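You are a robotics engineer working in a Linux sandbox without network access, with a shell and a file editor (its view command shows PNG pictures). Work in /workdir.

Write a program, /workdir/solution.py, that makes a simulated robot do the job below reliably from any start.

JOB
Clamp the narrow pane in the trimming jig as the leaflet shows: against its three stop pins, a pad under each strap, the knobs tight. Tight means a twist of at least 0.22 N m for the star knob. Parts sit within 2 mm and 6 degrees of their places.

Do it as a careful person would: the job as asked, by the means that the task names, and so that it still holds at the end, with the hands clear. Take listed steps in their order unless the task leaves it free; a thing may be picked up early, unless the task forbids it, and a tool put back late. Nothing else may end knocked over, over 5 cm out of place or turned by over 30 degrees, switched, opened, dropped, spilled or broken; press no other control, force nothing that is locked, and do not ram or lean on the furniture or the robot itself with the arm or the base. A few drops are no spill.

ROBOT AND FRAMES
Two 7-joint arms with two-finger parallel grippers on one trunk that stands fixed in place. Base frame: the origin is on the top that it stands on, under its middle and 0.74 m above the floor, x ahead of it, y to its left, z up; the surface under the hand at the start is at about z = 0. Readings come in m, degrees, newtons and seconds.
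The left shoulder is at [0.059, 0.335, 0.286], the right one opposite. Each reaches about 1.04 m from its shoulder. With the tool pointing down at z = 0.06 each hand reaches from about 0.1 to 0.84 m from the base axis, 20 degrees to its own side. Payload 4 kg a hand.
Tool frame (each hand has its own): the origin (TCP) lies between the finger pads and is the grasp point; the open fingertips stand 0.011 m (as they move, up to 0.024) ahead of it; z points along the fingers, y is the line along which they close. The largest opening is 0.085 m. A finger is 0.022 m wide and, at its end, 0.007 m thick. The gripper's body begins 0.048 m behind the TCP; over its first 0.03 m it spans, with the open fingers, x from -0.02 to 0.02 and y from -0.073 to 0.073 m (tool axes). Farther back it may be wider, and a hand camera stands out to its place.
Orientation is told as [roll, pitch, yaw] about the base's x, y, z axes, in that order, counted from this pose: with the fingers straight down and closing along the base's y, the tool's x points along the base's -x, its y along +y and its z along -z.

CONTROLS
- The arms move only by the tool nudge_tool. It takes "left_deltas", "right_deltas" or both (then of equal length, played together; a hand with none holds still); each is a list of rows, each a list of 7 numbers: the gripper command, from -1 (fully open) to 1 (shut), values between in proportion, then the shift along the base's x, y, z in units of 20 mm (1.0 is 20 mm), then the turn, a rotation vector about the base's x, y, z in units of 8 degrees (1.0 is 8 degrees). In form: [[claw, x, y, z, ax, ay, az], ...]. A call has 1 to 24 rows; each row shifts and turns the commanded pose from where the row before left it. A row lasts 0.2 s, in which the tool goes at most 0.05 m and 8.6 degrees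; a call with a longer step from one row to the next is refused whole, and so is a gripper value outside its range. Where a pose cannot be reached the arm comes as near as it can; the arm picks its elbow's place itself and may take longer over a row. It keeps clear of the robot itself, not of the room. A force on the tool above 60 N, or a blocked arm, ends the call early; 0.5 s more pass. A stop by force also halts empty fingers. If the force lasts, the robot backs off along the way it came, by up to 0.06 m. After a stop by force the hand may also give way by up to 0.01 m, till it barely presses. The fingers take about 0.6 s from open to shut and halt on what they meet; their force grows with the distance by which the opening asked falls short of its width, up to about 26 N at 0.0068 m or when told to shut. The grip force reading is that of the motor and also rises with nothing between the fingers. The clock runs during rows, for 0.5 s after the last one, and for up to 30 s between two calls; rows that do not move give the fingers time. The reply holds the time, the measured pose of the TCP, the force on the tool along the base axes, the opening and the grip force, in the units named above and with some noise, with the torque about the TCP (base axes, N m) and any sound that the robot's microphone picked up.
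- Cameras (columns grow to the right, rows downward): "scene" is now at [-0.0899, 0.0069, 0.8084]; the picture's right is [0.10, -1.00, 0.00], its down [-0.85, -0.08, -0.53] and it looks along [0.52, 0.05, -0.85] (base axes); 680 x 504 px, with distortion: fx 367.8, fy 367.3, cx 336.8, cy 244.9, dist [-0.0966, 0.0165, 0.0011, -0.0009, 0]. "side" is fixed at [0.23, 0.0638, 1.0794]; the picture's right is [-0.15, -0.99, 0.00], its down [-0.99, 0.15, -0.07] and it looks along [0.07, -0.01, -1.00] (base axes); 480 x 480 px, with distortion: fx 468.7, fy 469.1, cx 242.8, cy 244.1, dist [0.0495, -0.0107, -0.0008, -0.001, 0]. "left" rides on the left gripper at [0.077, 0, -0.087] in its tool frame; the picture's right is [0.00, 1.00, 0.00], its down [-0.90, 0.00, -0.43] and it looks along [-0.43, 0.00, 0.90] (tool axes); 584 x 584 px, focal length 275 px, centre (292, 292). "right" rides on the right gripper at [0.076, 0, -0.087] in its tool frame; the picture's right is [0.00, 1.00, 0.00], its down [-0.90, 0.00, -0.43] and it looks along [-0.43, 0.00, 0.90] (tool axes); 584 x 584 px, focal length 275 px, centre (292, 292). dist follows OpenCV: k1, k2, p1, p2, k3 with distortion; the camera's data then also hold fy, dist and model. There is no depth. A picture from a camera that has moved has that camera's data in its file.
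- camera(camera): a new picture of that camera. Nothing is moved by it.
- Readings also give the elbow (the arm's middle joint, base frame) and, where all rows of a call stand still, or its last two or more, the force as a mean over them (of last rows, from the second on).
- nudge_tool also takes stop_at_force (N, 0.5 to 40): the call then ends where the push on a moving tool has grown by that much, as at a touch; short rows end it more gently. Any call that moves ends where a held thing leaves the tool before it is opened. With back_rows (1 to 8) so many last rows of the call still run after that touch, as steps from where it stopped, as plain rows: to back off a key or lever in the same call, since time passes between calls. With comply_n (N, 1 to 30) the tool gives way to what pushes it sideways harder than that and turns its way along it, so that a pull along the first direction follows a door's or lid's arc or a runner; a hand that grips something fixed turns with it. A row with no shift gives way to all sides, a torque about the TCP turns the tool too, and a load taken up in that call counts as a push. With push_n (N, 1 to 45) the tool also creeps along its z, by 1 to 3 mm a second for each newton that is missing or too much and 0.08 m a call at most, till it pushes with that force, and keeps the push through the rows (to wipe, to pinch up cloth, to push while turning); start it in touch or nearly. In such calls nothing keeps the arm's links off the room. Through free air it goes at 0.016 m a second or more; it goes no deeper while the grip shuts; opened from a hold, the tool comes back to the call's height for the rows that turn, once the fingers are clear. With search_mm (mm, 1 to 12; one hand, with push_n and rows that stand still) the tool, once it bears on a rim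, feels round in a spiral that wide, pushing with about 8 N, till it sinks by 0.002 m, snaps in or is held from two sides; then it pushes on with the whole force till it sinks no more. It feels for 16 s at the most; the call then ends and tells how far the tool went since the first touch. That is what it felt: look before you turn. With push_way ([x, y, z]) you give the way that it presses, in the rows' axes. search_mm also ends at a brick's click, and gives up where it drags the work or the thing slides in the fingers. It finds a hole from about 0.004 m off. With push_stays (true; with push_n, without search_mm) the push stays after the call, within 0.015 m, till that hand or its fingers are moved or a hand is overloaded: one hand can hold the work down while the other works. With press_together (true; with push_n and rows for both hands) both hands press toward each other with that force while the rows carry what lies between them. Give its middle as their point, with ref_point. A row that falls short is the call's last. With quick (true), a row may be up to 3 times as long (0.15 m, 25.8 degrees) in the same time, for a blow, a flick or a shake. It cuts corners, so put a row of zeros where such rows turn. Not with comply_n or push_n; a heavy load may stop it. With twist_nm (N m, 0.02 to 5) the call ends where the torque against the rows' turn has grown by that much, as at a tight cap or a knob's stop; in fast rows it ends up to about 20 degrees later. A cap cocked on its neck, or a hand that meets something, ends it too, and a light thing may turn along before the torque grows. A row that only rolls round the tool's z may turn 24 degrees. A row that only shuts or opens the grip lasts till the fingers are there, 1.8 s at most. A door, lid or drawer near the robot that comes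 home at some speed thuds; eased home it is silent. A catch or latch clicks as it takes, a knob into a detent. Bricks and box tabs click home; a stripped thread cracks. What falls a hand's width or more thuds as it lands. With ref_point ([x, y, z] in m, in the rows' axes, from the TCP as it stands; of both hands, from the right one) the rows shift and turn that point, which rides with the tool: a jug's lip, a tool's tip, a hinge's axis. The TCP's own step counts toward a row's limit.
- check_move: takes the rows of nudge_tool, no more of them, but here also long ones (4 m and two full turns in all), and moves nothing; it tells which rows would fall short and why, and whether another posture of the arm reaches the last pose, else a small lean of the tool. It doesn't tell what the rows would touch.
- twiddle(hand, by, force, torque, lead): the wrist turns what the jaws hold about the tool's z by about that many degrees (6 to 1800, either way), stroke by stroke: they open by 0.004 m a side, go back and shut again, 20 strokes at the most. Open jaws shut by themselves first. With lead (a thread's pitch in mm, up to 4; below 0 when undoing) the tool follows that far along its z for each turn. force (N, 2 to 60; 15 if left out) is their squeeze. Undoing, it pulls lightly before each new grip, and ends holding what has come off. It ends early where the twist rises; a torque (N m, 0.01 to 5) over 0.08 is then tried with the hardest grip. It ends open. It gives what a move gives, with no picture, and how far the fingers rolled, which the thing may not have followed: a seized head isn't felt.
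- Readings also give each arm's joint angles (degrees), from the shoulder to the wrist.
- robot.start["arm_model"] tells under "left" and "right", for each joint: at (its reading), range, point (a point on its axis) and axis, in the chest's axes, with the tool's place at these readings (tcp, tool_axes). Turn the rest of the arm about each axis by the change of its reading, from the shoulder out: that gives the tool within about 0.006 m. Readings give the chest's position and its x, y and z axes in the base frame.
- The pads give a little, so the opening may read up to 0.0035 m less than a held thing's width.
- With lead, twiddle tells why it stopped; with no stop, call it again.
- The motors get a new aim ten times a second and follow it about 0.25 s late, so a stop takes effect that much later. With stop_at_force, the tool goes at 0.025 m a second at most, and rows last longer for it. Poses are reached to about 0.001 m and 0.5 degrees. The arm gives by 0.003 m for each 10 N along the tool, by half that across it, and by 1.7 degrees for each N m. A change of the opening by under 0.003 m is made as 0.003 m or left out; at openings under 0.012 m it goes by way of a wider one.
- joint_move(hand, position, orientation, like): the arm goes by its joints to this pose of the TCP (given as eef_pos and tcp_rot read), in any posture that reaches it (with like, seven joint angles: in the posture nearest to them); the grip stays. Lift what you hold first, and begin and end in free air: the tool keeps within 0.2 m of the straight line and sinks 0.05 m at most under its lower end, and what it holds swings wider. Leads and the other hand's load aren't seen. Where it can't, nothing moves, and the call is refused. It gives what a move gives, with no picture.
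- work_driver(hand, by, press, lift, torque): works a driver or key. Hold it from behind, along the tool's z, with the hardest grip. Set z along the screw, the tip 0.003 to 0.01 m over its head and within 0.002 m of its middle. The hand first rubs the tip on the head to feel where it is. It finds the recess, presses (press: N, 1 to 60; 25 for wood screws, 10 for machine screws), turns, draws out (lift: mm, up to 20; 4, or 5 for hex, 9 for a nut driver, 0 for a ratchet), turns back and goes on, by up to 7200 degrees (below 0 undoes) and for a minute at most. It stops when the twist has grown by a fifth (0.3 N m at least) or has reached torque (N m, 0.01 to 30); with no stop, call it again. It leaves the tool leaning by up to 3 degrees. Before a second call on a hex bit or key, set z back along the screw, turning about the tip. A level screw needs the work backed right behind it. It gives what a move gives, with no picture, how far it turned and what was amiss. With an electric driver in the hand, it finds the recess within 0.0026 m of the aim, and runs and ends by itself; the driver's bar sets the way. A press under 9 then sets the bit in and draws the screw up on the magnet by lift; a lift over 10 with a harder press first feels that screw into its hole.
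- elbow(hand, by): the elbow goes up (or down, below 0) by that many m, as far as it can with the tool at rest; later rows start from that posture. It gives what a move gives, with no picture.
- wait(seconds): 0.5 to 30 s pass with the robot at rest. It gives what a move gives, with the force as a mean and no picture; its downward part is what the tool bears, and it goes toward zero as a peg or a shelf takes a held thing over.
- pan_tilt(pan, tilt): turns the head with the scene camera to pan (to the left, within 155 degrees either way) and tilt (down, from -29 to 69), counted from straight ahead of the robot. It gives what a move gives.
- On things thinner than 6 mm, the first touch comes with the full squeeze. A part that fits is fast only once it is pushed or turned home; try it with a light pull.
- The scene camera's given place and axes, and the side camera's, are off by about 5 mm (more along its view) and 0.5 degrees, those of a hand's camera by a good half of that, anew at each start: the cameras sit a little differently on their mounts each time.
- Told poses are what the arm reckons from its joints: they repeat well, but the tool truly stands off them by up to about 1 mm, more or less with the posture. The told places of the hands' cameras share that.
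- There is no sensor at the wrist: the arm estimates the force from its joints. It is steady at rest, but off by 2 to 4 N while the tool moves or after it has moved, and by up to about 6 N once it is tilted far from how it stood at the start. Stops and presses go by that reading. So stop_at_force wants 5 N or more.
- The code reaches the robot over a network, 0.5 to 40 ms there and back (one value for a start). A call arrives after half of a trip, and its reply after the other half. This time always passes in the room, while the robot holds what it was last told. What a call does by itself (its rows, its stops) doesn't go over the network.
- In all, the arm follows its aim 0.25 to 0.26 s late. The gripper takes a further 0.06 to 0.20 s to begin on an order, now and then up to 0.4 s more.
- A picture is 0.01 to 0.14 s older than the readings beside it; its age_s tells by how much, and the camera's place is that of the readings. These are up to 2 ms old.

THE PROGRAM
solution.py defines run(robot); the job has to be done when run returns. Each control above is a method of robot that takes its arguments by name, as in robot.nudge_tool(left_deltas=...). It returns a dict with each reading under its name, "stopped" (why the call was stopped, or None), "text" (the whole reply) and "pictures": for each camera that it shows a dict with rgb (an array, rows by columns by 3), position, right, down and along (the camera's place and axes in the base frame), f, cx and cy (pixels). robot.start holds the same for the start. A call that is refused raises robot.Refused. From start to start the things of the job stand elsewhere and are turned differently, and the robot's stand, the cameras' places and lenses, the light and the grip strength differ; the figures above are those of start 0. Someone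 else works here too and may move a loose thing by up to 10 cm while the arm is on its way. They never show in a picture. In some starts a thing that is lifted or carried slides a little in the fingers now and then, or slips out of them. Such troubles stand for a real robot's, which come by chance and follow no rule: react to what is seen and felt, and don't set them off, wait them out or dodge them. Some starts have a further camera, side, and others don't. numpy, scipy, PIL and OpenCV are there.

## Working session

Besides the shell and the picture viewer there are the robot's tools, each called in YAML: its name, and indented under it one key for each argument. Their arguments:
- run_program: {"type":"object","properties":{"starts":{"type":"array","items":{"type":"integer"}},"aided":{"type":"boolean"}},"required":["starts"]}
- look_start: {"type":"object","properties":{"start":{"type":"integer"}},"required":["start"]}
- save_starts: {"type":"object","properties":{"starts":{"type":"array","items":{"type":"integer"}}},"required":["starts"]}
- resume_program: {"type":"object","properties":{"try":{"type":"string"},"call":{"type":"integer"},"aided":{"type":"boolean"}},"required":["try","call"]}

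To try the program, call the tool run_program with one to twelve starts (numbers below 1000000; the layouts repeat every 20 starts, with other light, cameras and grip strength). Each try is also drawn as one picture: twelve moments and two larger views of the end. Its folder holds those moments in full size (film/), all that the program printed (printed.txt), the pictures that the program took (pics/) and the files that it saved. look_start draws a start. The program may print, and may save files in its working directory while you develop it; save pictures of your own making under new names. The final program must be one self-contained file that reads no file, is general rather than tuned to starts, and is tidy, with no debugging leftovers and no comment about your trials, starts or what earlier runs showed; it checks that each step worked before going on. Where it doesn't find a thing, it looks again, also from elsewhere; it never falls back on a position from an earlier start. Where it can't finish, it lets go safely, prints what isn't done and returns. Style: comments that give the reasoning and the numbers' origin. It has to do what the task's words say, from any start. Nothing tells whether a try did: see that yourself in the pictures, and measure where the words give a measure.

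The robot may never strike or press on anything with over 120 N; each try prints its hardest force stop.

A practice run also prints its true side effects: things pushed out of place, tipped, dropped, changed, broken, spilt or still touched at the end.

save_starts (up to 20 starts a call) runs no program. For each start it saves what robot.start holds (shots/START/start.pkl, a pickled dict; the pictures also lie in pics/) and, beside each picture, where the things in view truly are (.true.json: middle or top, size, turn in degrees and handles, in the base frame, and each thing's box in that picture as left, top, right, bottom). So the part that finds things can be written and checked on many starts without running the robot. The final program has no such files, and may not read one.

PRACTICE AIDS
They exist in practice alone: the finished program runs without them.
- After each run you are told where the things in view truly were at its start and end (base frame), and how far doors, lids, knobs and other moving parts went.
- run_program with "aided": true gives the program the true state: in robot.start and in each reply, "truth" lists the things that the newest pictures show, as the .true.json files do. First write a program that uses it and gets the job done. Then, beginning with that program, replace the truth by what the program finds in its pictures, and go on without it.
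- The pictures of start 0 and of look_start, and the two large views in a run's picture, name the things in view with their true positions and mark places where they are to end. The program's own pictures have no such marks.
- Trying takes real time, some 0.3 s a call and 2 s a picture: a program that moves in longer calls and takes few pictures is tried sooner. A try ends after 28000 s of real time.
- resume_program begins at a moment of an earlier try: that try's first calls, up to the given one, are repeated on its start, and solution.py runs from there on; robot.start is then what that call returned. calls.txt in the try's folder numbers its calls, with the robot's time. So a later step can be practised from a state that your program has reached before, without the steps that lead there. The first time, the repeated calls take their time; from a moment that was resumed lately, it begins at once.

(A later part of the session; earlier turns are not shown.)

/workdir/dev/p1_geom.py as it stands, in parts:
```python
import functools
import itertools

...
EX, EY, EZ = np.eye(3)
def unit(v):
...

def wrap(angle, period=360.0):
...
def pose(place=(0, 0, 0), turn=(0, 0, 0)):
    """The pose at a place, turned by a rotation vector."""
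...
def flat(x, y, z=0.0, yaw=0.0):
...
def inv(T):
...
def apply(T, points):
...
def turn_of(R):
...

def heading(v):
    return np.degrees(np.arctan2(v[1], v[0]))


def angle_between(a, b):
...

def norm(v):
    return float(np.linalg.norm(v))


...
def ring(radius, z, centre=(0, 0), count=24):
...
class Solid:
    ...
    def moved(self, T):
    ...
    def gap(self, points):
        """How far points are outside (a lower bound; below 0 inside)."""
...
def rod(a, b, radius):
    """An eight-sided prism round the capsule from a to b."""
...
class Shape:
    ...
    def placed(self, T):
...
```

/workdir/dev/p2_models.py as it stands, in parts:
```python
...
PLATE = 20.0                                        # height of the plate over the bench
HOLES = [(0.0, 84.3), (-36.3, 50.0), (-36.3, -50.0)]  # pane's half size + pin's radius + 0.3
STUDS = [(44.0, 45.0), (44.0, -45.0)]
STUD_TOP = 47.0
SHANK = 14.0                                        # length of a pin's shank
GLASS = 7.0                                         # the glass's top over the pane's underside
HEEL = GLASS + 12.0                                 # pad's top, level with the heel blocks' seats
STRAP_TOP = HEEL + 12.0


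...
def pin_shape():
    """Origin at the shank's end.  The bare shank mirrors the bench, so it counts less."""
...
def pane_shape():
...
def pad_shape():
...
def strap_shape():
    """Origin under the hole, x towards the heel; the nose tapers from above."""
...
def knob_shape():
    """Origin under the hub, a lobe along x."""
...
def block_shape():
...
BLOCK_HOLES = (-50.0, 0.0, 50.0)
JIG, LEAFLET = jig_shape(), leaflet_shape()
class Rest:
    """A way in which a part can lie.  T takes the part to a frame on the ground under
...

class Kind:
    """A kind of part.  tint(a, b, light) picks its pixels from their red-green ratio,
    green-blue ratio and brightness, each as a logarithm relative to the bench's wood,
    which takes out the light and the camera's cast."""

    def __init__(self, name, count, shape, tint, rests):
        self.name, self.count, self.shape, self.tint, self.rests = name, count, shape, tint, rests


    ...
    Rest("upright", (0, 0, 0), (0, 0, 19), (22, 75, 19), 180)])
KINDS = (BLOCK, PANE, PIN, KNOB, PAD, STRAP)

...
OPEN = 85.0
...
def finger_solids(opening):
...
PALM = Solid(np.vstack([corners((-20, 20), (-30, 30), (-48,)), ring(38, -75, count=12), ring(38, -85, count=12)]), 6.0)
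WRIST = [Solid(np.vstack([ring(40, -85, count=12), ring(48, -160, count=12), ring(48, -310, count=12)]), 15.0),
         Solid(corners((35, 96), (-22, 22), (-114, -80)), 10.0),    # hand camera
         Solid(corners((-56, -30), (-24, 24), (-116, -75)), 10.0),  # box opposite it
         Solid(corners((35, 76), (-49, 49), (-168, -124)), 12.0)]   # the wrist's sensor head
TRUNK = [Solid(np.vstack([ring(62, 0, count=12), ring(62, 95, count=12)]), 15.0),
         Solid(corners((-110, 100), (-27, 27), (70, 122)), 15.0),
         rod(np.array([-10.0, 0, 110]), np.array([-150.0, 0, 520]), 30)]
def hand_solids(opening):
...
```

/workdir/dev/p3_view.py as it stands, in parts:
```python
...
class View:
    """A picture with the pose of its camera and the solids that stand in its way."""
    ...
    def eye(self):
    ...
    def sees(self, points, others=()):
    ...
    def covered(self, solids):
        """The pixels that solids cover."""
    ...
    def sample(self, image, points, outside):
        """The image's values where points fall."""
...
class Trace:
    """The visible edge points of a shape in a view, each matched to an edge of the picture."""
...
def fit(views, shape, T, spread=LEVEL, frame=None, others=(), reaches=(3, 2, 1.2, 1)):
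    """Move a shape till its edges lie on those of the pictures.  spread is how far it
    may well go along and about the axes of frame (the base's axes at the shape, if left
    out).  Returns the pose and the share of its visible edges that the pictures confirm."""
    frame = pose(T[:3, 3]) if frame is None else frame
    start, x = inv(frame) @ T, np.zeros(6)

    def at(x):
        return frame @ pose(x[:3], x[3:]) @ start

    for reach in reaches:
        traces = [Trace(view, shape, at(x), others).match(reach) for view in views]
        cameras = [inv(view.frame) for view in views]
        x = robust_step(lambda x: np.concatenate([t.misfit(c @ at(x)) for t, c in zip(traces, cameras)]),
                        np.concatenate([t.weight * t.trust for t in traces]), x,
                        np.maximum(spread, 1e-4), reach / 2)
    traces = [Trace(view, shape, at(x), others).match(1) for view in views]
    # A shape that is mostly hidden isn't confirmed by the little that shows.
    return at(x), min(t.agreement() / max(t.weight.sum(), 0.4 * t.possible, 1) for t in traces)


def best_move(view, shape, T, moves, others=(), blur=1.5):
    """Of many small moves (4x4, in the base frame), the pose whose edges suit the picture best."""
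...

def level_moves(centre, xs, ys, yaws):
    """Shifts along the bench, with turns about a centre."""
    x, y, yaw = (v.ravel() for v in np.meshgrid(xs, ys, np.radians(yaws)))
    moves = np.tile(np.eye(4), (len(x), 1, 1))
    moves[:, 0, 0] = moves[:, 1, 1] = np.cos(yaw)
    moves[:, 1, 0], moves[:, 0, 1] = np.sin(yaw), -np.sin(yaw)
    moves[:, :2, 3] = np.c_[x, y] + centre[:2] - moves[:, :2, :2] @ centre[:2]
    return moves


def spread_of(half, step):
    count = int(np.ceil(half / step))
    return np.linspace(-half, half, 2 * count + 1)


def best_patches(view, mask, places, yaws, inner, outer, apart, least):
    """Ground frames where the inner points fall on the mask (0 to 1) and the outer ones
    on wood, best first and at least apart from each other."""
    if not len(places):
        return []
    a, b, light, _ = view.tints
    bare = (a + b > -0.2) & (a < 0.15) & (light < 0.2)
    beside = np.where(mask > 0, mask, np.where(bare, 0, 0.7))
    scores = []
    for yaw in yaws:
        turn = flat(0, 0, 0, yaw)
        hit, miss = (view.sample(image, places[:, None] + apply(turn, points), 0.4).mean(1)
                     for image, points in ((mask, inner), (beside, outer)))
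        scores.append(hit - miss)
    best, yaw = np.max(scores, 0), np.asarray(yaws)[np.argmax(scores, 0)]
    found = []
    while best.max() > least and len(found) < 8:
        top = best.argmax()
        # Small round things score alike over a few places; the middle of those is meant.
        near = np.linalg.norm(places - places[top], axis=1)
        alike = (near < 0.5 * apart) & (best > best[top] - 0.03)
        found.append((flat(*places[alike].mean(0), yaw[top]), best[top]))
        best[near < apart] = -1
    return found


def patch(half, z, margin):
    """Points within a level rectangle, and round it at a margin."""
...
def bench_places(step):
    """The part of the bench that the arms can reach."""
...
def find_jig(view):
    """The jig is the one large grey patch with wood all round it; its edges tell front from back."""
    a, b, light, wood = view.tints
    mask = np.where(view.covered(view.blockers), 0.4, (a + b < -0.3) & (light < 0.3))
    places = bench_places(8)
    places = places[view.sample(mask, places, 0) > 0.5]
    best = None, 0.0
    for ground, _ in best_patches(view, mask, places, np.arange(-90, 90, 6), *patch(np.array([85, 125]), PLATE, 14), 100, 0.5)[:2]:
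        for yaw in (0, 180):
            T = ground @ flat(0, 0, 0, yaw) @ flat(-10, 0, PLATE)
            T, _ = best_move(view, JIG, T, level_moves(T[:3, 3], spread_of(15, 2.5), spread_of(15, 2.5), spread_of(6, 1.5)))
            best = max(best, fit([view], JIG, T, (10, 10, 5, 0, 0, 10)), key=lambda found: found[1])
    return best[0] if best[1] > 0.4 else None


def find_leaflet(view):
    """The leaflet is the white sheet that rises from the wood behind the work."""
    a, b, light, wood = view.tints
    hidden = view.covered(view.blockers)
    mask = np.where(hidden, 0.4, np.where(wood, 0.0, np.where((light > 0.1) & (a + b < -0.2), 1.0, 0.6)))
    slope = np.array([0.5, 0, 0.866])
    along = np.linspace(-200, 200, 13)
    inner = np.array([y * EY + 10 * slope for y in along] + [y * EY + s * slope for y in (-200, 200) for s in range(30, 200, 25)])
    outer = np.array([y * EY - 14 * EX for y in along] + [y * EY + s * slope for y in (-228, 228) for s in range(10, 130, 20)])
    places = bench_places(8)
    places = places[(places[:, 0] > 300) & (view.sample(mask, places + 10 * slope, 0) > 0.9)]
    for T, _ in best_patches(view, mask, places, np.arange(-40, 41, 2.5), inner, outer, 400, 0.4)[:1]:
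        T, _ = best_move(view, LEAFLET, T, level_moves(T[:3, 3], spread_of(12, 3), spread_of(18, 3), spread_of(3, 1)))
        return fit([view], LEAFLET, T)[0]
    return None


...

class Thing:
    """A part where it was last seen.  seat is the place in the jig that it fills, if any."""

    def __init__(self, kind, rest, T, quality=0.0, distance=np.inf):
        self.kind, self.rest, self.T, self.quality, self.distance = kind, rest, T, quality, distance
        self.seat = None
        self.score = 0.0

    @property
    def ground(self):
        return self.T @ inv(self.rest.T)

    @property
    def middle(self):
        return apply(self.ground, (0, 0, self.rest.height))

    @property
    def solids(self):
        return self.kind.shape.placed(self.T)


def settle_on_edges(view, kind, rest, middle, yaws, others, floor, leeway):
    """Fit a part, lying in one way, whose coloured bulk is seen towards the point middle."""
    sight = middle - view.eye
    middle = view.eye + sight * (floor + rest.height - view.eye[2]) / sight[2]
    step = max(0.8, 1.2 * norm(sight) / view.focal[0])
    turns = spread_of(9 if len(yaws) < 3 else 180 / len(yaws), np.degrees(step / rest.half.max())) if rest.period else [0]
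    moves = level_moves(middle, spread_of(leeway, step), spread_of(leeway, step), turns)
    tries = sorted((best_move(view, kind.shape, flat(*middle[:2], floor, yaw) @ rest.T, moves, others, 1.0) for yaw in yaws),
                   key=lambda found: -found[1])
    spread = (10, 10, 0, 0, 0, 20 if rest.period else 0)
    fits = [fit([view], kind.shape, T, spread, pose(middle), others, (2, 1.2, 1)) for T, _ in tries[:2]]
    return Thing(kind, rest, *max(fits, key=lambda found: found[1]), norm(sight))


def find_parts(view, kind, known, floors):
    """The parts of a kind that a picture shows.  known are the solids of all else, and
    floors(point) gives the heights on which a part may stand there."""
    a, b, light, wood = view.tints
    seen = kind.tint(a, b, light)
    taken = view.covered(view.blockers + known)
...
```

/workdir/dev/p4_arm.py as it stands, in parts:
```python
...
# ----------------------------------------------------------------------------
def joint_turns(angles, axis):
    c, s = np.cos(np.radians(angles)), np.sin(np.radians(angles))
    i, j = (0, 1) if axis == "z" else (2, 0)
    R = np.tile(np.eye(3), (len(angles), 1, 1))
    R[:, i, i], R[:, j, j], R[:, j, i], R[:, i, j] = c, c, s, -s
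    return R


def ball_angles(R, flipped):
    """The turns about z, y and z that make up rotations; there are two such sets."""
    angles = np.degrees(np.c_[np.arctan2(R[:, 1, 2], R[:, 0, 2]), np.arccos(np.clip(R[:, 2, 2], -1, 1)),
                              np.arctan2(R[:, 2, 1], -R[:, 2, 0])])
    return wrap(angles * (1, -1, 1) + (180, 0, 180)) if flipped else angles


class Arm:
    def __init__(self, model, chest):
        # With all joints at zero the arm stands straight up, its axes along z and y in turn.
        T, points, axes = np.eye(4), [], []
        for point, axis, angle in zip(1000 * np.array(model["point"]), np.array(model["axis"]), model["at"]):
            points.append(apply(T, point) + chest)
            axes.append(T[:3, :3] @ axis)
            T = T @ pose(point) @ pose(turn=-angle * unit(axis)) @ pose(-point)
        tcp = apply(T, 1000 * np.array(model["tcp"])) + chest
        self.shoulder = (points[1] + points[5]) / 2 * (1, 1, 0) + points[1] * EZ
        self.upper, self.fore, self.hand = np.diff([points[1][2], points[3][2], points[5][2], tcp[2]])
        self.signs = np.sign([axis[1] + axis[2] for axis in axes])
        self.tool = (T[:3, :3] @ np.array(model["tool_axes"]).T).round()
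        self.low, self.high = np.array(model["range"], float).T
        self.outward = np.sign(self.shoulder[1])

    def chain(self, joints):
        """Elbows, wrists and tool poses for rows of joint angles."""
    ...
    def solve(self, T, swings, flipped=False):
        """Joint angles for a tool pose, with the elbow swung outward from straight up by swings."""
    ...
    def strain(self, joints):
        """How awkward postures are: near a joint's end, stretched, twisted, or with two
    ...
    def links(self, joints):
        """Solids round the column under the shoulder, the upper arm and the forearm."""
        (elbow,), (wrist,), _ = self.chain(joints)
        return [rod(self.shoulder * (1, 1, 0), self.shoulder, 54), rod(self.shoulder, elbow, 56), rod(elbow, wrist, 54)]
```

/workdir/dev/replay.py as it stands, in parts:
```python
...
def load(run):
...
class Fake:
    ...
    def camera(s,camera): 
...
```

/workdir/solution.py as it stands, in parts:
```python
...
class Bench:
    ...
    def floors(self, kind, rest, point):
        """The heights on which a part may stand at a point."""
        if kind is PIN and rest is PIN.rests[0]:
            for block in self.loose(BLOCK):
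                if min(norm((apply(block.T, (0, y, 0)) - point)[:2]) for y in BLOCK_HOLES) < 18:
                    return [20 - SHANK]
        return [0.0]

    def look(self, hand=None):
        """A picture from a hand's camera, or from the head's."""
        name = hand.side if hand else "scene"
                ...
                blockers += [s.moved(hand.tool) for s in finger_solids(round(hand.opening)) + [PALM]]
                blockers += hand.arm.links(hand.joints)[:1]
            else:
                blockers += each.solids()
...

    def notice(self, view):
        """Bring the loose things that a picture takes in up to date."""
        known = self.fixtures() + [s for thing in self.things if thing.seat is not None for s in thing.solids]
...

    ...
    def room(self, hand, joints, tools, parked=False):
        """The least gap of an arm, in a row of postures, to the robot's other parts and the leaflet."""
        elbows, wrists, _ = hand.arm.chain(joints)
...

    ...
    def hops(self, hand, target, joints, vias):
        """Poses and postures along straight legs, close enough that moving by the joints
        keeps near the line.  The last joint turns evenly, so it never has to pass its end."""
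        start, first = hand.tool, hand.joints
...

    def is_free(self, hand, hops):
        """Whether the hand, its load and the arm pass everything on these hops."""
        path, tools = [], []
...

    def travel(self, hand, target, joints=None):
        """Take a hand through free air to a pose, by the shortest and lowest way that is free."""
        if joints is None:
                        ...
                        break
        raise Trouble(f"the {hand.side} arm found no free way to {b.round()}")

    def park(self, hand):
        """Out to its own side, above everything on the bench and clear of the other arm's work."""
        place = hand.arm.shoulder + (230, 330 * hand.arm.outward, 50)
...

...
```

View /tmp/m.png

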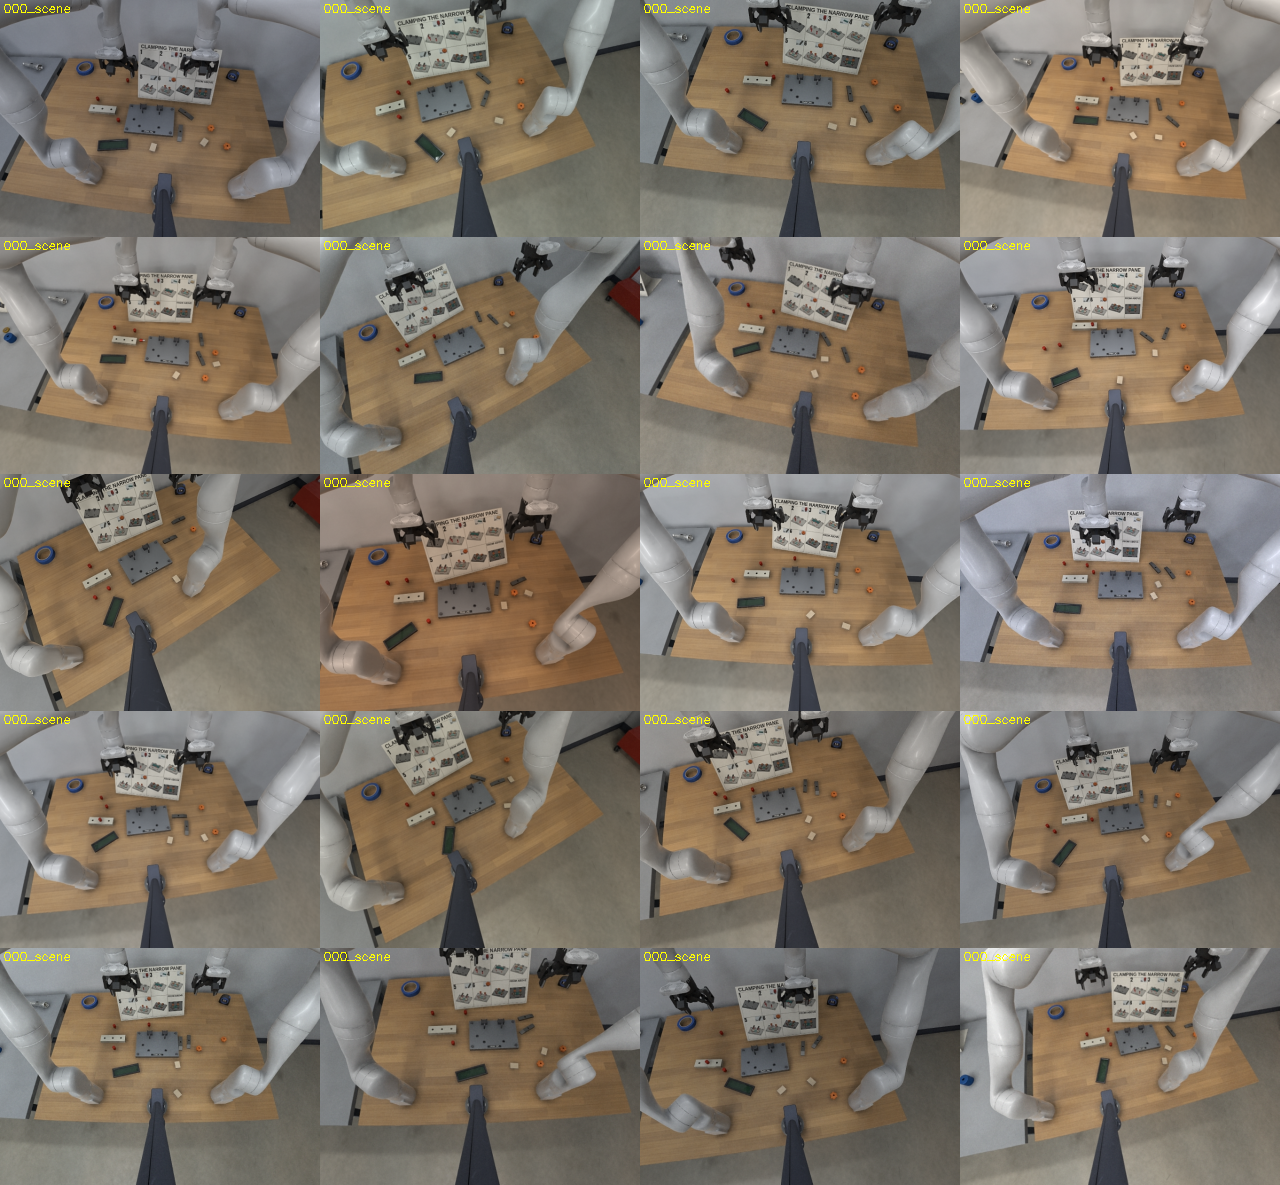

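```bash
cd /workdir; cp -r dev /tmp/dev_v1; python3 - <<'E'
s=open('dev/p2_models.py').read()
s=s.replace('''GLASS = 7.0                                         # the glass's top over the pane's underside
HEEL = GLASS + 12.0                                 # pad's top, level with the heel blocks' seats
STRAP_TOP = HEEL + 12.0
''','''GLASS = 7.5                                         # the glass's top over the pane's underside
HEEL = GLASS + 12.0                                 # pad's top, level with the heel blocks' seats
STRAP_TOP = HEEL + 12.0
THREAD = STUD_TOP - 6.0                             # a knob drops this far before its thread takes
PITCH = 1.25                                        # M8
''')
i=s.index('class Kind:'); j=s.index('KINDS = (')
s=s[:i]+'''# A way to hold a part: a point of it and an axis along which the jaws close there, its width,
# how far the fingertips reach down past the point, and a cost for the less sure ways.
Grip = collections.namedtuple("Grip", "point axis width bite cost")


class Kind:
    """A kind of part.  tint(a, b, light) picks its pixels from their red-green ratio,
    green-blue ratio and brightness, each as a logarithm relative to the bench's wood,
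    which takes out the light and the camera's cast; grey parts can't be told from the
    jig that way.  halfway are the attitudes (rotation vectors) in which a part is put
    down when one grip can't turn it upright: it stays so, or topples upright."""

    def __init__(self, name, shape, tint, rests, grips=(), halfway=(), grey=False):
        self.name, self.shape, self.tint, self.rests = name, shape, tint, rests
        self.grips, self.halfway, self.grey = grips, halfway, grey


SPOKES = ring(1, 0, count=12)
PIN = Kind(
    "stop pin", pin_shape(), lambda a, b, light: a > 0.52,
    [Rest("upright", (0, 0, 0), (0, 0, 24), (9, 9, 24), 0),
     Rest("on its side", (0, 90, 0), (0, 0, 24), (10, 9, 9), 360),
     Rest("upside down", (180, 0, 0), (0, 0, 24), (9, 9, 10), 0)],
    # The higher grip keeps a leaning finger's corner off the plate.
    [Grip((0, 0, z), axis, 18, 7.5, cost) for z, cost in ((24, 0), (28, 1)) for axis in SPOKES[:6]],
    90 * SPOKES)
PANE = Kind(
    "pane", pane_shape(), lambda a, b, light: (a + b < -0.25) | (light < -0.7),
    [Rest("upright", (0, 0, 0), (0, 0, 7), (27, 75, 7), 180)],
    [Grip((0, y, 6), EX, 54, 4, abs(y) / 10) for y in (0, -22, 22, -45, 45)], grey=True)
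PAD = Kind(
    "pad", pad_shape(), lambda a, b, light: (light > 0.15) & (a + b > -0.36) & (a + b < -0.1),
    [Rest("upright", (0, 0, 0), (0, 0, 11), (14, 20, 11), 180),
     Rest("on its side", (0, 90, 0), (-13, 0, 6), (6, 20, 27), 180),
     Rest("on end", (90, 0, 0), (0, 19, 6), (14, 6, 39), 180)],
    # Shallow, so that the fingertips stay over the pane's frame.
    [Grip((0, 0, 6), EX, 28, 1.5, 0), Grip((0, 0, 6), EY, 40, 1.5, 2)])
STRAP = Kind(
    "strap", strap_shape(), lambda a, b, light: (a + b < -0.27) & (light < 0.27),
    [Rest("upright", (0, 0, 0), (-6.5, 0, 10), (46.5, 11, 10), 360),
     Rest("upside down", (180, 0, 0), (-6.5, 0, 2), (46.5, 11, 10), 360),
     Rest("on its side", (90, 0, 0), (-6.5, 9, 6), (46.5, 6, 20), 360),
     Rest("on its side", (-90, 0, 0), (-6.5, -9, 6), (46.5, 6, 20), 360)],
    [Grip((x, 0, 6), EY, 22, 4, abs(x + 3) / 10) for x in (-3, -22, 22)] + [Grip((-3, 0, 6), EZ, 12, -1, 0)],
    # It topples upright from a roll under 61 degrees, and from a pitch well under 90.
    [(50, 0, 0), (-50, 0, 0), (0, 60, 0), (0, -60, 0)], grey=True)
KNOB = Kind(
    "star knob", knob_shape(), lambda a, b, light: (a > 0.16) & (a < 0.56) & (b > 0.12),
    [Rest("upright", (0, 0, 0), (0, 0, 18), (14, 14, 18), 60),
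     Rest("upside down", (180, 0, 0), (0, 0, 14), (14, 14, 8), 60),
     Rest("leaning", (0, 45, 0), (0, 0, 16), (14, 14, 17), 360),
     Rest("leaning", (45, 0, 0), (0, 0, 16), (14, 14, 17), 360),
     Rest("on its side", (0, 90, 0), (0, 0, 15), (6, 15, 17.2), 360),
     Rest("on its side", (90, 0, 0), (0, 0, 15), (15, 6, 17.2), 360)],
    # Every other axis runs between the lobes, where each finger bears on two of them.
    [Grip((0, 0, 15.5), SPOKES[k], 34.4, 7, 1 - k % 2) for k in range(6)],
    90 * SPOKES)
BLOCK = Kind(
    "pin block", block_shape(), lambda a, b, light: (light > 0.17) & (a + b < -0.3),
    [Rest("upright", (0, 0, 0), (0, 0, 19), (22, 75, 19), 180)], grey=True)
'''+s[j:]
open('dev/p2_models.py','w').write(s)
s=open('dev/p1_geom.py').read()
s=s.replace("import functools\n","import collections\nimport functools\n")
s=s.replace('''def norm(v):''','''def lean_of(tool):
    """How far a tool is from pointing straight down."""
    return angle_between(tool[:3, 2], -EZ)


def norm(v):''')
open('dev/p1_geom.py','w').write(s)

s=open('dev/p3_view.py').read()
s=s.replace('''def level_moves(centre, xs, ys, yaws):
    """Shifts along the bench, with turns about a centre."""
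    x, y, yaw = (v.ravel() for v in np.meshgrid(xs, ys, np.radians(yaws)))
    moves = np.tile(np.eye(4), (len(x), 1, 1))
    moves[:, 0, 0] = moves[:, 1, 1] = np.cos(yaw)
    moves[:, 1, 0], moves[:, 0, 1] = np.sin(yaw), -np.sin(yaw)
    moves[:, :2, 3] = np.c_[x, y] + centre[:2] - moves[:, :2, :2] @ centre[:2]
    return moves


def spread_of(half, step):
    count = int(np.ceil(half / step))
    return np.linspace(-half, half, 2 * count + 1)
''','''def plane_moves(frame, xs, ys, turns):
    """Shifts along a frame's x and y with turns about its z, each given as (how far, in what steps)."""
    x, y, turn = (v.ravel() for v in np.meshgrid(
        *(np.linspace(-far, far, 2 * int(np.ceil(far / step)) + 1) for far, step in (xs, ys, turns))))
    moves = np.tile(np.eye(4), (len(x), 1, 1))
    moves[:, :3, :3], moves[:, 0, 3], moves[:, 1, 3] = axis_turns(turn, "z"), x, y
    return frame @ moves @ inv(frame)
''')
s=s.replace("level_moves(T[:3, 3], spread_of(15, 2.5), spread_of(15, 2.5), spread_of(6, 1.5))","plane_moves(T, (15, 2.5), (15, 2.5), (6, 1.5))")
s=s.replace("level_moves(T[:3, 3], spread_of(12, 3), spread_of(18, 3), spread_of(3, 1))","plane_moves(T, (12, 3), (18, 3), (3, 1))")
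i=s.index('class Thing:')
s=s[:i]+'''class Thing:
    """A part where it was last seen, how well its edges and its colour fitted, and from how far."""

    def __init__(self, kind, rest, T, quality, distance):
        self.kind, self.rest, self.T, self.quality, self.distance = kind, rest, T, quality, distance
        self.score = 0.0

    @property
    def ground(self):
        return self.T @ inv(self.rest.T)

    @property
    def middle(self):
        return apply(self.ground, (0, 0, self.rest.height))

    @property
    def solids(self):
        return self.kind.shape.placed(self.T)


def settle_on_edges(view, kind, rest, middle, yaws, others, floor):
    """Fit a part, lying in one way, whose coloured bulk is seen towards the point middle."""
    sight = middle - view.eye
    middle = view.eye + sight * (floor + rest.height - view.eye[2]) / sight[2]
    step = max(0.8, 1.2 * norm(sight) / view.focal[0])  # about a pixel
    turns = (9 * bool(rest.period), np.degrees(step / rest.half.max()))
    # Shadows and the fingers shift a patch of colour, most of all along a long part.
    xs, ys = ((max(5, half / 3), step) for half in rest.half)
    grounds = [flat(*middle[:2], floor, yaw) for yaw in yaws]
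    tries = sorted((best_move(view, kind.shape, ground @ rest.T, plane_moves(ground, xs, ys, turns), others, 1.0)
                    for ground in grounds), key=lambda found: -found[1])
    spread = (10, 10, 0, 0, 0, 20 * bool(rest.period))
    fits = [fit([view], kind.shape, T, spread, pose(middle), others, (2, 1.2, 1)) for T, _ in tries[:2]]
    return Thing(kind, rest, *max(fits, key=lambda found: found[1]), norm(sight))


def find_parts(view, kind, taken, ground, others, floors):
    """The parts of a kind that a picture shows.  The pixels in taken are accounted for, those
    in ground show something that a part may lie on; others are the solids of all else, and
    floors(kind, rest, point) gives the heights on which a part may stand there."""
    a, b, light, wood = view.tints
    seen = kind.tint(a, b, light)
    bench = np.zeros(wood.shape, np.uint8)
    solid_wood = cv2.findNonZero(cv2.erode(wood.astype(np.uint8), np.ones((7, 7), np.uint8)) | ground)
    if solid_wood is not None:
        cv2.fillConvexPoly(bench, cv2.convexHull(solid_wood), 1)
    mask = np.where(taken, 0.4, seen).astype(np.float32) * bench
    upright = kind.rests[0]
    places = bench_places(3 if upright.half.max() < 30 else 5)
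    places = places[np.linalg.norm((places - view.eye)[:, :2], axis=1) < 1.25 * view.eye[2]]
    near = cv2.dilate((seen & ~taken).astype(np.uint8), np.ones((5, 5), np.uint8)) & bench
    places = places[view.sample(near, places + upright.height * EZ, 0) > 0]
    places = np.vstack([places[view.sample(ground, places + upright.height * EZ, 0) == 0],
                        lifted(places[view.sample(ground, places + upright.height * EZ, 0) > 0], view.eye, upright.height)])
    yaws = np.arange(0, 180, 7.5 if upright.half.max() > 30 else 15) if upright.period >= 180 else [0]
    things = []
    for place, score in best_patches(view, mask, places, yaws, *patch(upright.half, upright.height, 8),
                                     1.6 * upright.half.min(), 0.45, ground):
        middle, yaw = apply(place, upright.height * EZ), heading(place[:, 0])
        if any(solid.gap(middle) < 4 for thing in things for solid in thing.solids):
            continue
        options = []
        for rest in kind.rests:
            starts = yaw + np.arange(0, rest.period, 180) if upright.period >= 180 else np.arange(0, rest.period or 1, 18)
            options += [settle_on_edges(view, kind, rest, middle, starts, others, floor) for floor in floors(kind, rest, middle)]
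            # Parts mostly lie upright; other ways are tried only where that fits poorly.
            if max(thing.quality for thing in options) > 0.8:
                break
        best = max(options, key=lambda thing: thing.quality + 0.08 * (thing.rest is upright))
        best.score = score
        things.append(best)
    return things
'''
s=s.replace('''    places = np.vstack([places[view.sample(ground, places + upright.height * EZ, 0) == 0],
                        lifted(places[view.sample(ground, places + upright.height * EZ, 0) > 0], view.eye, upright.height)])
''','''    # What shows against the jig or the block is looked for at their height, on the same sight line.
    sights = view.eye - places - upright.height * EZ
    places += sights * (PLATE / sights[:, 2] * view.sample(ground, places + upright.height * EZ, 0))[:, None]
''')
s=s.replace('''def best_patches(view, mask, places, yaws, inner, outer, apart, least):
    """Ground frames where the inner points fall on the mask (0 to 1) and the outer ones
    on wood, best first and at least apart from each other."""''','''def best_patches(view, mask, places, yaws, inner, outer, apart, least, ground=False):
    """Ground frames where the inner points fall on the mask (0 to 1) and the outer ones
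    on wood or other ground, best first and at least apart from each other."""''')
s=s.replace("bare = (a + b > -0.2) & (a < 0.15) & (light < 0.2)","bare = (a + b > -0.2) & (a < 0.15) & (light < 0.2) | ground")
open('dev/p3_view.py','w').write(s)

s=open('dev/p4_arm.py').read()
i=s.index('def joint_turns'); j=s.index('def ball_angles')
fn=s[i:j].replace('joint_turns','axis_turns').replace('axis):\n','axis):\n    """Rotation matrices about "z" or "y"."""\n',1)
s=(s[:i]+s[j:]).replace('joint_turns','axis_turns')
open('dev/p4_arm.py','w').write(s)
s=open('dev/p1_geom.py').read()
s=s.replace('def heading(v):',fn+'def heading(v):')
open('dev/p1_geom.py','w').write(s)
E
cat > dev/p5_hand.py <<'E'


# ----------------------------------------------------------------------------
# One hand: moving it and gripping.
# ----------------------------------------------------------------------------
DOWN = pose(turn=(0, 180, 0))  # the tool at rest: fingers down, closing along the base's y
TOUCH = 6.0                    # N; the force reading is off by 2 to 4 N while the tool moves


class Trouble(Exception):
    """A step didn't work out; the job looks at how things stand and tries again."""


class Hand:
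    def __init__(self, side, robot, readings):
        self.side, self.robot, self.readings = side, robot, readings
        self.arm = Arm(robot.start["arm_model"][side], 1000 * np.array(readings["chest position"]))
        self.aim = self.tool           # rows count from the commanded pose, not the reached one
        self.asked = self.opening
        self.parked = None             # the arm's solids when it is out of the way
        self.mount = None              # the camera's true pose in its told frame
        self.load = self.grasp = None  # the thing held, and its pose in the tool's frame
        self.width = 0.0               # the opening at which it was gripped

    def reading(self, name):
        return np.array(self.readings[f"{self.side}_{name}"], float)

    @property
    def tool(self):
        T = pose(1000 * self.reading("eef_pos"))
        T[:3, :3] = Rotation.from_euler("xyz", self.reading("tcp_rot"), degrees=True).as_matrix() @ DOWN[:3, :3]
        return T

    @property
    def joints(self):
        return self.reading("joint angles")

    @property
    def opening(self):
        return 1000 * float(self.reading("opening"))

    def solids(self):
        tool = self.tool
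        return [solid.moved(tool) for solid in hand_solids(self.opening)] + self.arm.links(self.joints)

    def load_solids(self):
        return self.load.kind.shape.placed(self.tool @ self.grasp) if self.load else []

    def call(self, control, **arguments):
        """Use a control, keep its readings, and notice at once if the load has gone."""
        reply = getattr(self.robot, control)(**arguments)
        self.readings.update(reply)
        if reply["stopped"]: print("      stopped:", reply["stopped"][:150])  # dev
        if self.load and self.opening < self.width - 5:
            self.aim, name, self.load = self.tool, self.load.kind.name, None
            raise Trouble(f"the {name} slipped out of the {self.side} hand")
        return reply

    def move(self, target, step=20.0, still=0, **options):
        """Go straight to a pose in rows of step mm, then rest for some rows.  Returns whether
        a force stopped the move."""
        shift, turn = target[:3, 3] - self.aim[:3, 3], turn_of(target @ inv(self.aim))
        count = int(np.ceil(max(norm(shift) / step, norm(turn) / 8, 1)))
        claw = float(np.clip(1 - 2 * self.asked / OPEN, -1, 1))
        rows = [[claw, *map(float, shift / count / 20), *map(float, turn / count / 8)]] * count + [[claw] + [0.0] * 6] * still
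        for first in range(0, len(rows), 24):
            stopped = self.call("nudge_tool", **{f"{self.side}_deltas": rows[first:first + 24]}, **options)["stopped"]
            if stopped:
                self.aim = self.tool
                return True
        self.aim = self.tool if "push_n" in options else target
        # The arm gives 0.3 mm a newton at most, so a larger miss means that it fell short.
        if norm((self.tool - self.aim)[:3, 3]) > 4 + 0.3 * norm(self.reading("wrist_force")):
            self.aim = self.tool
            raise Trouble(f"the {self.side} arm fell short of {target[:3, 3].round()}")
        return False

    def shift(self, by, **options):
        return self.move(pose(by) @ self.aim, **options)

    def glide(self, target, step=12.0, **options):
        """A move that should meet nothing.  It ends at rest, so that a picture is sharp and in step."""
        if self.move(target, step, still=1, **options):
            raise Trouble(f"the {self.side} hand met something")

    def settle(self, target, point, within=0.35):
        """Bring a point (tool's frame) to where it would be at the target pose.  The joints
        move in steps of up to 1 mm, so the aim is corrected by part of what is still missing."""
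        for attempt in range(5):
            miss, twist = apply(target, point) - apply(self.tool, point), turn_of(target @ inv(self.tool))
            if norm(miss[:2]) < within and abs(miss[2]) < 1 and norm(twist) < 0.6:
                return
            about = pose(apply(self.aim, point))
            correction = pose(miss * (0.6 if attempt else 1)) @ about @ pose(turn=twist * (norm(twist) > 0.4)) @ inv(about)
            self.glide(correction @ self.aim, stop_at_force=10)

    def grip(self, opening):
        self.asked = opening
        self.move(self.aim)

    def hop(self, target, joints):
        """Go by the joints to a pose, in the posture nearest to the given one."""
        angles = Rotation.from_matrix(target[:3, :3] @ DOWN[:3, :3].T).as_euler("xyz", degrees=True)
        stopped = self.call("joint_move", hand=self.side, position=[float(v) / 1000 for v in target[:3, 3]],
                            orientation=[float(v) for v in angles], like=[float(v) for v in joints])["stopped"]
        print("      hop", self.side, target[:3, 3].round(), round(lean_of(target)), joints.round(), "off", np.abs(self.joints - joints).max().round(), self.readings["t"])  # dev
        if stopped or norm((self.tool - target)[:3, 3]) > 6:
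            self.aim = self.tool
            raise Trouble(f"the {self.side} arm was stopped on its way")
        self.aim = target
E
cat > dev/p6_world.py <<'E'


# ----------------------------------------------------------------------------
# The bench as it was last seen.
# ----------------------------------------------------------------------------
class Seat:
    """A part's place in the jig.  entry is the height over it at which the part first meets
    the jig, drop the height at which it is let go, and under are the seats that it covers."""

    def __init__(self, name, kind, place, turns, entry, drop, under=()):
        self.name, self.kind, self.pose, self.turns = name, kind, flat(*place), turns
        self.entry, self.drop, self.under = entry, drop, under
        self.thing = None    # the part that is in or near it
        self.good = False    # whether that part was last seen to sit right
        self.tight = kind is not KNOB

    def off(self, T):
        """How far a part at T (jig's frame) is out of place, as a share of what is let pass."""
        if self.kind is PANE:
            return max(PANE.shape.placed(T)[0].gap(np.c_[HOLES, [5.0] * 3]).max() - 9, 0) / 1.0
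        local, period = inv(self.pose) @ T, self.kind.rests[0].period
        turn = abs(wrap(heading(local[:, 0]), period)) if period >= 180 else 0
        # The job allows 2 mm and 6 degrees; the pictures tell within 0.4 mm and 1 degree.
        # Pins, straps and knobs are held in place by their holes once they are down.
        return max(norm(local[:2, 3]) / (1.3 if self.kind is PAD else 2), turn / 4.5)


def leaflet_steps():
    """The seats in the order of the leaflet."""
    sides = ("left", "right")
    pins = [Seat(f"{name} stop pin", PIN, (*hole, -SHANK), range(0, 360, 20), SHANK, 2.0)
            for name, hole in zip(("end", "left", "right"), HOLES)]
    pane = Seat("pane", PANE, (0, 0, 0), (0, 180), 20, 0.6)
    pads = [Seat(f"{side} pad", PAD, (0, y, GLASS), (0, 180), 0, 0.3, [pane]) for side, (_, y) in zip(sides, STUDS)]
    straps = [Seat(f"{side} strap", STRAP, (*stud, HEEL), (0,), STUD_TOP - HEEL, 1.2, [pane, pad])
              for side, stud, pad in zip(sides, STUDS, pads)]
    knobs = [Seat(f"{side} star knob", KNOB, (*stud, THREAD), range(0, 360, 30), STUD_TOP - THREAD, 0, [strap, *strap.under])
             for side, stud, strap in zip(sides, STUDS, straps)]
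    return [*pins, pane, *pads, *straps, *knobs]


class Bench:
    def __init__(self, robot):
        self.robot = robot
        self.readings = dict(robot.start)
        self.hands = [Hand(side, robot, self.readings) for side in ("left", "right")]
        self.jig = self.leaflet = None
        self.seats = leaflet_steps()
        self.clutter, self.things = [], []  # things are the loose parts

    def other(self, hand):
        return self.hands[hand is self.hands[0]]

    def surroundings(self):
        return (LEAFLET.placed(self.leaflet) if self.leaflet is not None else []) + self.clutter

    def seated(self):
        return [seat.thing for seat in self.seats if seat.thing]

    def standing(self, but=None):
        """The solids of all that stands on the bench."""
        return ((JIG.placed(self.jig) if self.jig is not None else []) + self.surroundings()
                + [solid for thing in self.things + self.seated() if thing is not but for solid in thing.solids])

    def on_jig(self, point, margin=0.0):
        return JIG.solids[0].gap(apply(inv(self.jig), point) * (1, 1, 0) - 10 * EZ) < margin

    def loose(self, kind):
        """The loose parts of a kind: first any that lies on the jig, then the surest."""
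        return sorted((thing for thing in self.things if thing.kind is kind),
                      key=lambda thing: -thing.quality - thing.score - self.on_jig(thing.middle))

    def remove(self, thing):
        self.things = [other for other in self.things if other is not thing]
        for seat in self.seats:
            if seat.thing is thing:
                seat.thing, seat.good = None, False

    def floors(self, kind, rest, point):
        """The heights on which a part may stand at a point."""
        if self.on_jig(point):
            return [PLATE] + [PLATE + GLASS for seat in self.seats if seat.kind is PANE and seat.thing]
        for block in self.loose(BLOCK):
            local = apply(inv(block.T), point) * (1, 1, 0)
            if rest is PIN.rests[0] and min(norm(local - y * EY) for y in BLOCK_HOLES) < 14:
                return [20 - SHANK]
            if not kind.grey and BLOCK.shape.solids[0].gap(local + 10 * EZ) < 0:
                return [0.0, 20.0]
        return [0.0]

    def look(self, hand=None):
        """A picture from a hand's camera, or from the head's."""
        name = hand.side if hand else "scene"
        blockers = list(TRUNK)
        for each in self.hands:
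            if each is hand:
                blockers += [solid.moved(hand.tool) for solid in finger_solids(round(hand.opening)) + [PALM]]
                blockers += hand.arm.links(hand.joints)[:1]
            else:
                blockers += each.solids()
        view = View(self.robot.camera(camera=name)["pictures"][name], blockers)
        if hand and hand.mount is not None:
            view.frame = view.told @ hand.mount
        return view

    def notice(self, view):
        """Bring the loose things that a picture takes in up to date."""
        bases = JIG.placed(self.jig)
        known = self.surroundings() + [solid for hand in self.hands for solid in hand.load_solids()]
        for kind in KINDS:
            seated = [solid for thing in self.seated() if kind.grey or thing.kind is kind for solid in thing.solids]
            taken = view.covered(view.blockers + known + seated + (bases if kind.grey else []))
            others = known + bases + [solid for thing in self.seated() for solid in thing.solids]
            found = [thing for thing in find_parts(view, kind, taken, view.covered(bases) & ~taken, others, self.floors)
                     if thing.quality > 0.5 and thing.quality + thing.score > 1.25]
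            for old in self.loose(kind):
                leeway = 0.03 * (old.distance + norm(old.middle - view.eye))
                twin = min(found, key=lambda thing: norm(thing.middle - old.middle), default=None)
                apart = norm(twin.middle - old.middle) if twin else np.inf
                if apart < leeway / 2 and old.distance < 0.6 * twin.distance:
                    found.remove(twin)  # the earlier, nearer sight of it is the better one
                elif apart < 10 + leeway or self.plainly_shows(view, old, others):
                    self.remove(old)
            self.things += found
            (bases if kind is BLOCK else known).extend(solid for thing in self.loose(kind) for solid in thing.solids)
        print("      things:", "; ".join("%s%s %s %.2f/%.2f" % (t.kind.name, "" if t.rest is t.kind.rests[0] else " " + t.rest.name.upper(), t.middle.round(), t.score, t.quality) for t in self.things))  # dev

    @staticmethod
    def plainly_shows(view, thing, others):
        """Whether a picture would have shown a thing well, if it were still there."""
        outline = apply(thing.ground, np.vstack(patch(thing.rest.half, thing.rest.height, 4)))
        sight = thing.middle - view.eye
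        return norm(sight[:2]) < view.eye[2] and norm(sight) < 1.5 * thing.distance + 150 and view.sees(outline, others).mean() > 0.8

    def refit_jig(self, view):
        """The jig as a hand sees it from where it is, which takes out the arm's own error."""
        hiding = [solid for thing in self.things + self.seated() for solid in thing.solids]
        hiding += [solid for hand in self.hands for solid in hand.load_solids()]
        T, quality = fit([view], JIG, self.jig, (1, 1, 0.3, 0, 0, 0.2), others=hiding)
        print("      jig", (T[:3, 3] - self.jig[:3, 3]).round(2), round(heading(T[:, 0]), 2), round(quality, 2))  # dev
        return T if quality > 0.25 else self.jig

    def judge(self, view):
        """Measure the seated parts that a picture shows well enough.  Returns, for each of
        their seats, whether the part was found there at all."""
        to_jig, found = self.jig @ inv(self.refit_jig(view)), {}
        view.frame = to_jig @ view.frame
        for seat in self.seats:
            if seat.thing:
                shape, T, others = seat.kind.shape, seat.thing.T, self.standing(seat.thing)
                bare, trace = Trace(view, shape, T), Trace(view, shape, T, others)
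                if bare.weight.sum() < 0.7 * bare.possible or trace.weight.sum() < 0.3 * bare.possible:
                    continue
                turn = 6 * (seat.kind is not PIN)
                spread = (2, 2, 2 * (seat.kind is KNOB), 0, 0, turn)
                T, quality = fit([view], shape, T, spread, others=others, reaches=(2, 1.2, 1))
                if quality < 0.7:
                    wider, _ = best_move(view, shape, T, plane_moves(T, (7, 0.7), (7, 0.7), (2 * turn, 1.5)), others, 1.0)
                    T, quality = max((T, quality + 0.05), fit([view], shape, wider, spread, others=others, reaches=(2, 1.2, 1)),
                                     key=lambda option: option[1])
                found[seat] = quality > 0.5
                if found[seat]:
                    seat.thing.T = T
                seat.good = found[seat] and seat.off(inv(self.jig) @ T) < 1
                print("      judge %s %s %.1f q%.2f off %.2f" % (seat.name, (inv(self.jig @ seat.pose) @ T)[:3, 3].round(1), heading((inv(self.jig) @ T)[:, 0]), quality, seat.off(inv(self.jig) @ T)), "" if seat.good else "NOT GOOD")  # dev
        return found


# ----------------------------------------------------------------------------
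# Postures, and ways across the bench.
# ----------------------------------------------------------------------------
SWINGS = np.array([15.0, 5, 25, 35, 50, -5, -15, -25, -40])
CARRY = 55.0  # fingers and loads travel this high: 15 mm over a pin that stands in its block


class Ways:
    def __init__(self, bench):
        self.bench = bench

    def room(self, hand, joints, tools, other_arm):
        """The least gap of an arm, in a row of postures, to the robot's other parts and the leaflet."""
        elbows, wrists, _ = hand.arm.chain(joints)
        shares = np.linspace(0, 1, 8)[:, None, None]
        links = np.vstack([(elbows + shares * (wrists - elbows)).reshape(-1, 3),
                           (elbows + 0.6 * shares * (hand.arm.shoulder - elbows)).reshape(-1, 3)])
        skin = np.vstack([solid.points for solid in hand_solids(min(hand.opening, 60))] + [solid.wire[::3] for solid in WRIST])
        skin = (skin @ tools[:, :3, :3].transpose(0, 2, 1) + tools[:, None, :3, 3]).reshape(-1, 3)
        low, high = np.minimum(skin.min(0), links.min(0)) - 100, np.maximum(skin.max(0), links.max(0)) + 100
        body = [solid for solid in TRUNK + other_arm if (solid.low < high).all() and (solid.high > low).all()]
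        if self.bench.leaflet is not None:
            body += LEAFLET.placed(self.bench.leaflet)
        gaps = [min(solid.gap(links).min() - LINK, solid.gap(skin).min()) for solid in body]
        return min(gaps + [hand.arm.column.gap(skin).min(), links[:, 2].min() - LINK - CARRY])

    def posture(self, hand, *targets):
        """The easiest posture at the first of some tool poses that also serves for the others,
        with the other arm parked, and its cost; (None, inf) where there is none."""
        options, other = [], self.bench.other(hand)
        for flipped in (False, True):
            sets = np.array([hand.arm.solve(T, SWINGS, flipped) for T in targets])
            cost = np.max([hand.arm.strain(joints) for joints in sets], 0) + np.abs(SWINGS - 15) / 40
            cost[np.abs(sets - sets[0]).max((0, 2)) > 60] = np.inf
            options += zip(cost, sets.transpose(1, 0, 2))
        for cost, joints in sorted(options, key=lambda option: option[0])[:4]:
            if cost < np.inf:
                room = self.room(hand, joints, np.array(targets), other.parked or other.solids())
                # The leaflet's place and the arm's model are each good to 8 mm.
                if room > 15:
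                    return joints[0], cost + max(40 - room, 0) / 10
        return None, np.inf

    @staticmethod
    def hops(hand, target, joints, vias):
        """Poses and postures along straight legs, close enough that moving by the joints
        keeps near the line.  The last joint turns evenly, so it never has to pass its end."""
        start = hand.tool
        line = [start[:3, 3], *vias, target[:3, 3]]
        tilting = angle_between(start[:3, 2], target[:3, 2]) / (len(line) - 1)
        places = [a + (b - a) * k / count for a, b in zip(line, line[1:])
                  for count in [int(max(norm(b - a) / 170, tilting / 35)) + 1] for k in range(1, count + 1)]
        hops = [(start, hand.joints)]
        for k, place in enumerate(places[:-1]):
            wish = hops[-1][1] + (joints - hops[-1][1]) / (len(places) - k)
            axis = unit(start[:3, 2] + (k + 1) / len(places) * (target[:3, 2] - start[:3, 2]))
            T = pose(place, angle_between(-EZ, axis) * unit(np.cross(-EZ, axis))) @ DOWN
            sets = np.vstack([hand.arm.solve(T, SWINGS, flipped) for flipped in (False, True)])
            sets[:, 6] = wish[6]
            cost = hand.arm.strain(sets) + np.abs(sets - wish).sum(1) / 40
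            if cost.min() == np.inf:
                return None
            T[:3, :3] = hand.arm.chain(sets[cost.argmin()])[2][0, :3, :3]
            hops.append((T, sets[cost.argmin()]))
        return hops + [(target, joints)]

    def is_free(self, hand, hops):
        """Whether the hand, its load and the arm pass everything on these hops."""
        path, tools = [], []
        for (Ta, a), (Tb, b) in zip(hops, hops[1:]):
            shares = np.linspace(0, 1, int(norm(Tb[:3, 3] - Ta[:3, 3]) / 12 + np.abs(b - a).max() / 8) + 2)[:, None]
            joints = a + shares * (b - a)
            T = hand.arm.chain(joints)[2]
            T[:, :3, 3] += (1 - shares) * (Ta[:3, 3] - T[0, :3, 3]) + shares * (Tb[:3, 3] - T[-1, :3, 3])
            path.append(joints)
            tools.append(T)
        path, tools = np.vstack(path), np.vstack(tools)
        skin = [solid.wire[::2] for solid in hand_solids(hand.opening)]
        if hand.load:
            skin += [solid.wire for solid in hand.load.kind.shape.placed(hand.grasp)]
        skin = np.vstack(skin) @ tools[:, :3, :3].transpose(0, 2, 1) + tools[:, None, :3, 3]
        # The ends are where they are; the way between may not come nearer than they do.
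        if skin[..., 2].min() < min(CARRY - 5, skin[[0, -1], :, 2].min() - 2):
            return False
        low = skin[skin[..., 2] < 105]
        for solid in self.bench.standing():
            near = low[((low > solid.low - 12) & (low < solid.high + 12)).all(1)]
            if len(near) and solid.gap(near).min() < min(12, solid.gap(skin[[0, -1]]).min() - 1):
                return False
        other_arm = self.bench.other(hand).solids()
        return self.room(hand, path, tools, other_arm) > min(30, self.room(hand, path[[0, -1]], tools[[0, -1]], other_arm) - 5)

    def travel(self, hand, target, joints):
        """Take a hand through free air to a pose, by the shortest and lowest way that is free."""
        a, b = hand.tool[:3, 3], target[:3, 3]
        level = max(a[2], b[2])
        ways = [[]] + [[(a + b) / 2 * (1, 1, 0) + z * EZ] for z in (level + 15, level + 45)]
        ways += [[np.r_[a[:2], z], np.r_[b[:2], z]] for z in (level + 15, level + 45)]
        ways += [[np.array([x, y, z])] for x in (220.0, 320, 420) for y in np.arange(-700.0, 701, 100) for z in (level + 10, level + 90)]
        ways += [[np.r_[a[:2], z], *via, np.r_[b[:2], z]] for z in (230, 350)
                 for via in [[]] + [[np.array([380, y, z])] for y in (-400, 0, 400)]]
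        for vias in sorted(ways, key=lambda vias: np.linalg.norm(np.diff([a, *vias, b], axis=0), axis=1).sum() + 40 * len(vias)):
            hops = self.hops(hand, target, joints, vias)
            if hops and self.is_free(hand, hops):
                try:
                    for hop in hops[1:]:
                        hand.hop(*hop)
                    return
                except self.bench.robot.Refused:
                    print("      REFUSED", hop[0][:3, 3].round(), hop[1].round())  # dev
                    continue  # the robot knows its body better; another way may suit it
        raise Trouble(f"the {hand.side} arm found no free way to {b.round()}")

    def go(self, hand, target, joints):
        """Travel with the other arm out of the way."""
        self.park(self.bench.other(hand))
        self.travel(hand, target, joints)

    def overhead(self, hand, place, yaws=range(0, 360, 30)):
        """The easiest of some downward poses at a place: (cost, pose, posture)."""
        options = [(np.inf, None, None)]
        for yaw in yaws:
            T = flat(*place, yaw) @ DOWN
            joints, cost = self.posture(hand, T)
            if joints is not None:
                options.append((cost + abs(joints[6] - hand.joints[6]) / 200, T, joints))
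        return min(options, key=lambda option: option[0])

    def park(self, hand):
        """Out to its own side, above everything on the bench and clear of the other arm's work."""
        place = hand.arm.shoulder + (230, 330 * hand.arm.outward, 50)
        if norm(hand.tool[:3, 3] - place) > 30:
            _, T, joints = self.overhead(hand, place)
            if joints is None:
                raise Trouble(f"the {hand.side} arm has no room to park")
            self.travel(hand, T, joints)
        hand.parked = hand.solids()
E
python3 - <<'E'
s=open('/workdir/dev/p4_arm.py').read()
s=s.replace('''        self.outward = np.sign(self.shoulder[1])
''','''        self.outward = np.sign(self.shoulder[1])
        self.column = rod(self.shoulder * (1, 1, 0), self.shoulder, LINK)
''')
s=s.replace("return [rod(self.shoulder * (1, 1, 0), self.shoulder, 54), rod(self.shoulder, elbow, 56), rod(elbow, wrist, 54)]","return [self.column, rod(self.shoulder, elbow, LINK), rod(elbow, wrist, LINK)]")
s=s.replace("def ball_angles(","LINK = 54.0  # the links' radius\n\n\ndef ball_angles(")
open('/workdir/dev/p4_arm.py','w').write(s)
s=open('/workdir/dev/p6_world.py').read()
s=s.replace('''                blockers += hand.arm.links(hand.joints)[:1]
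''','''                blockers.append(hand.arm.column)
''')
open('/workdir/dev/p6_world.py','w').write(s)
E
```

```text
(no output)
```

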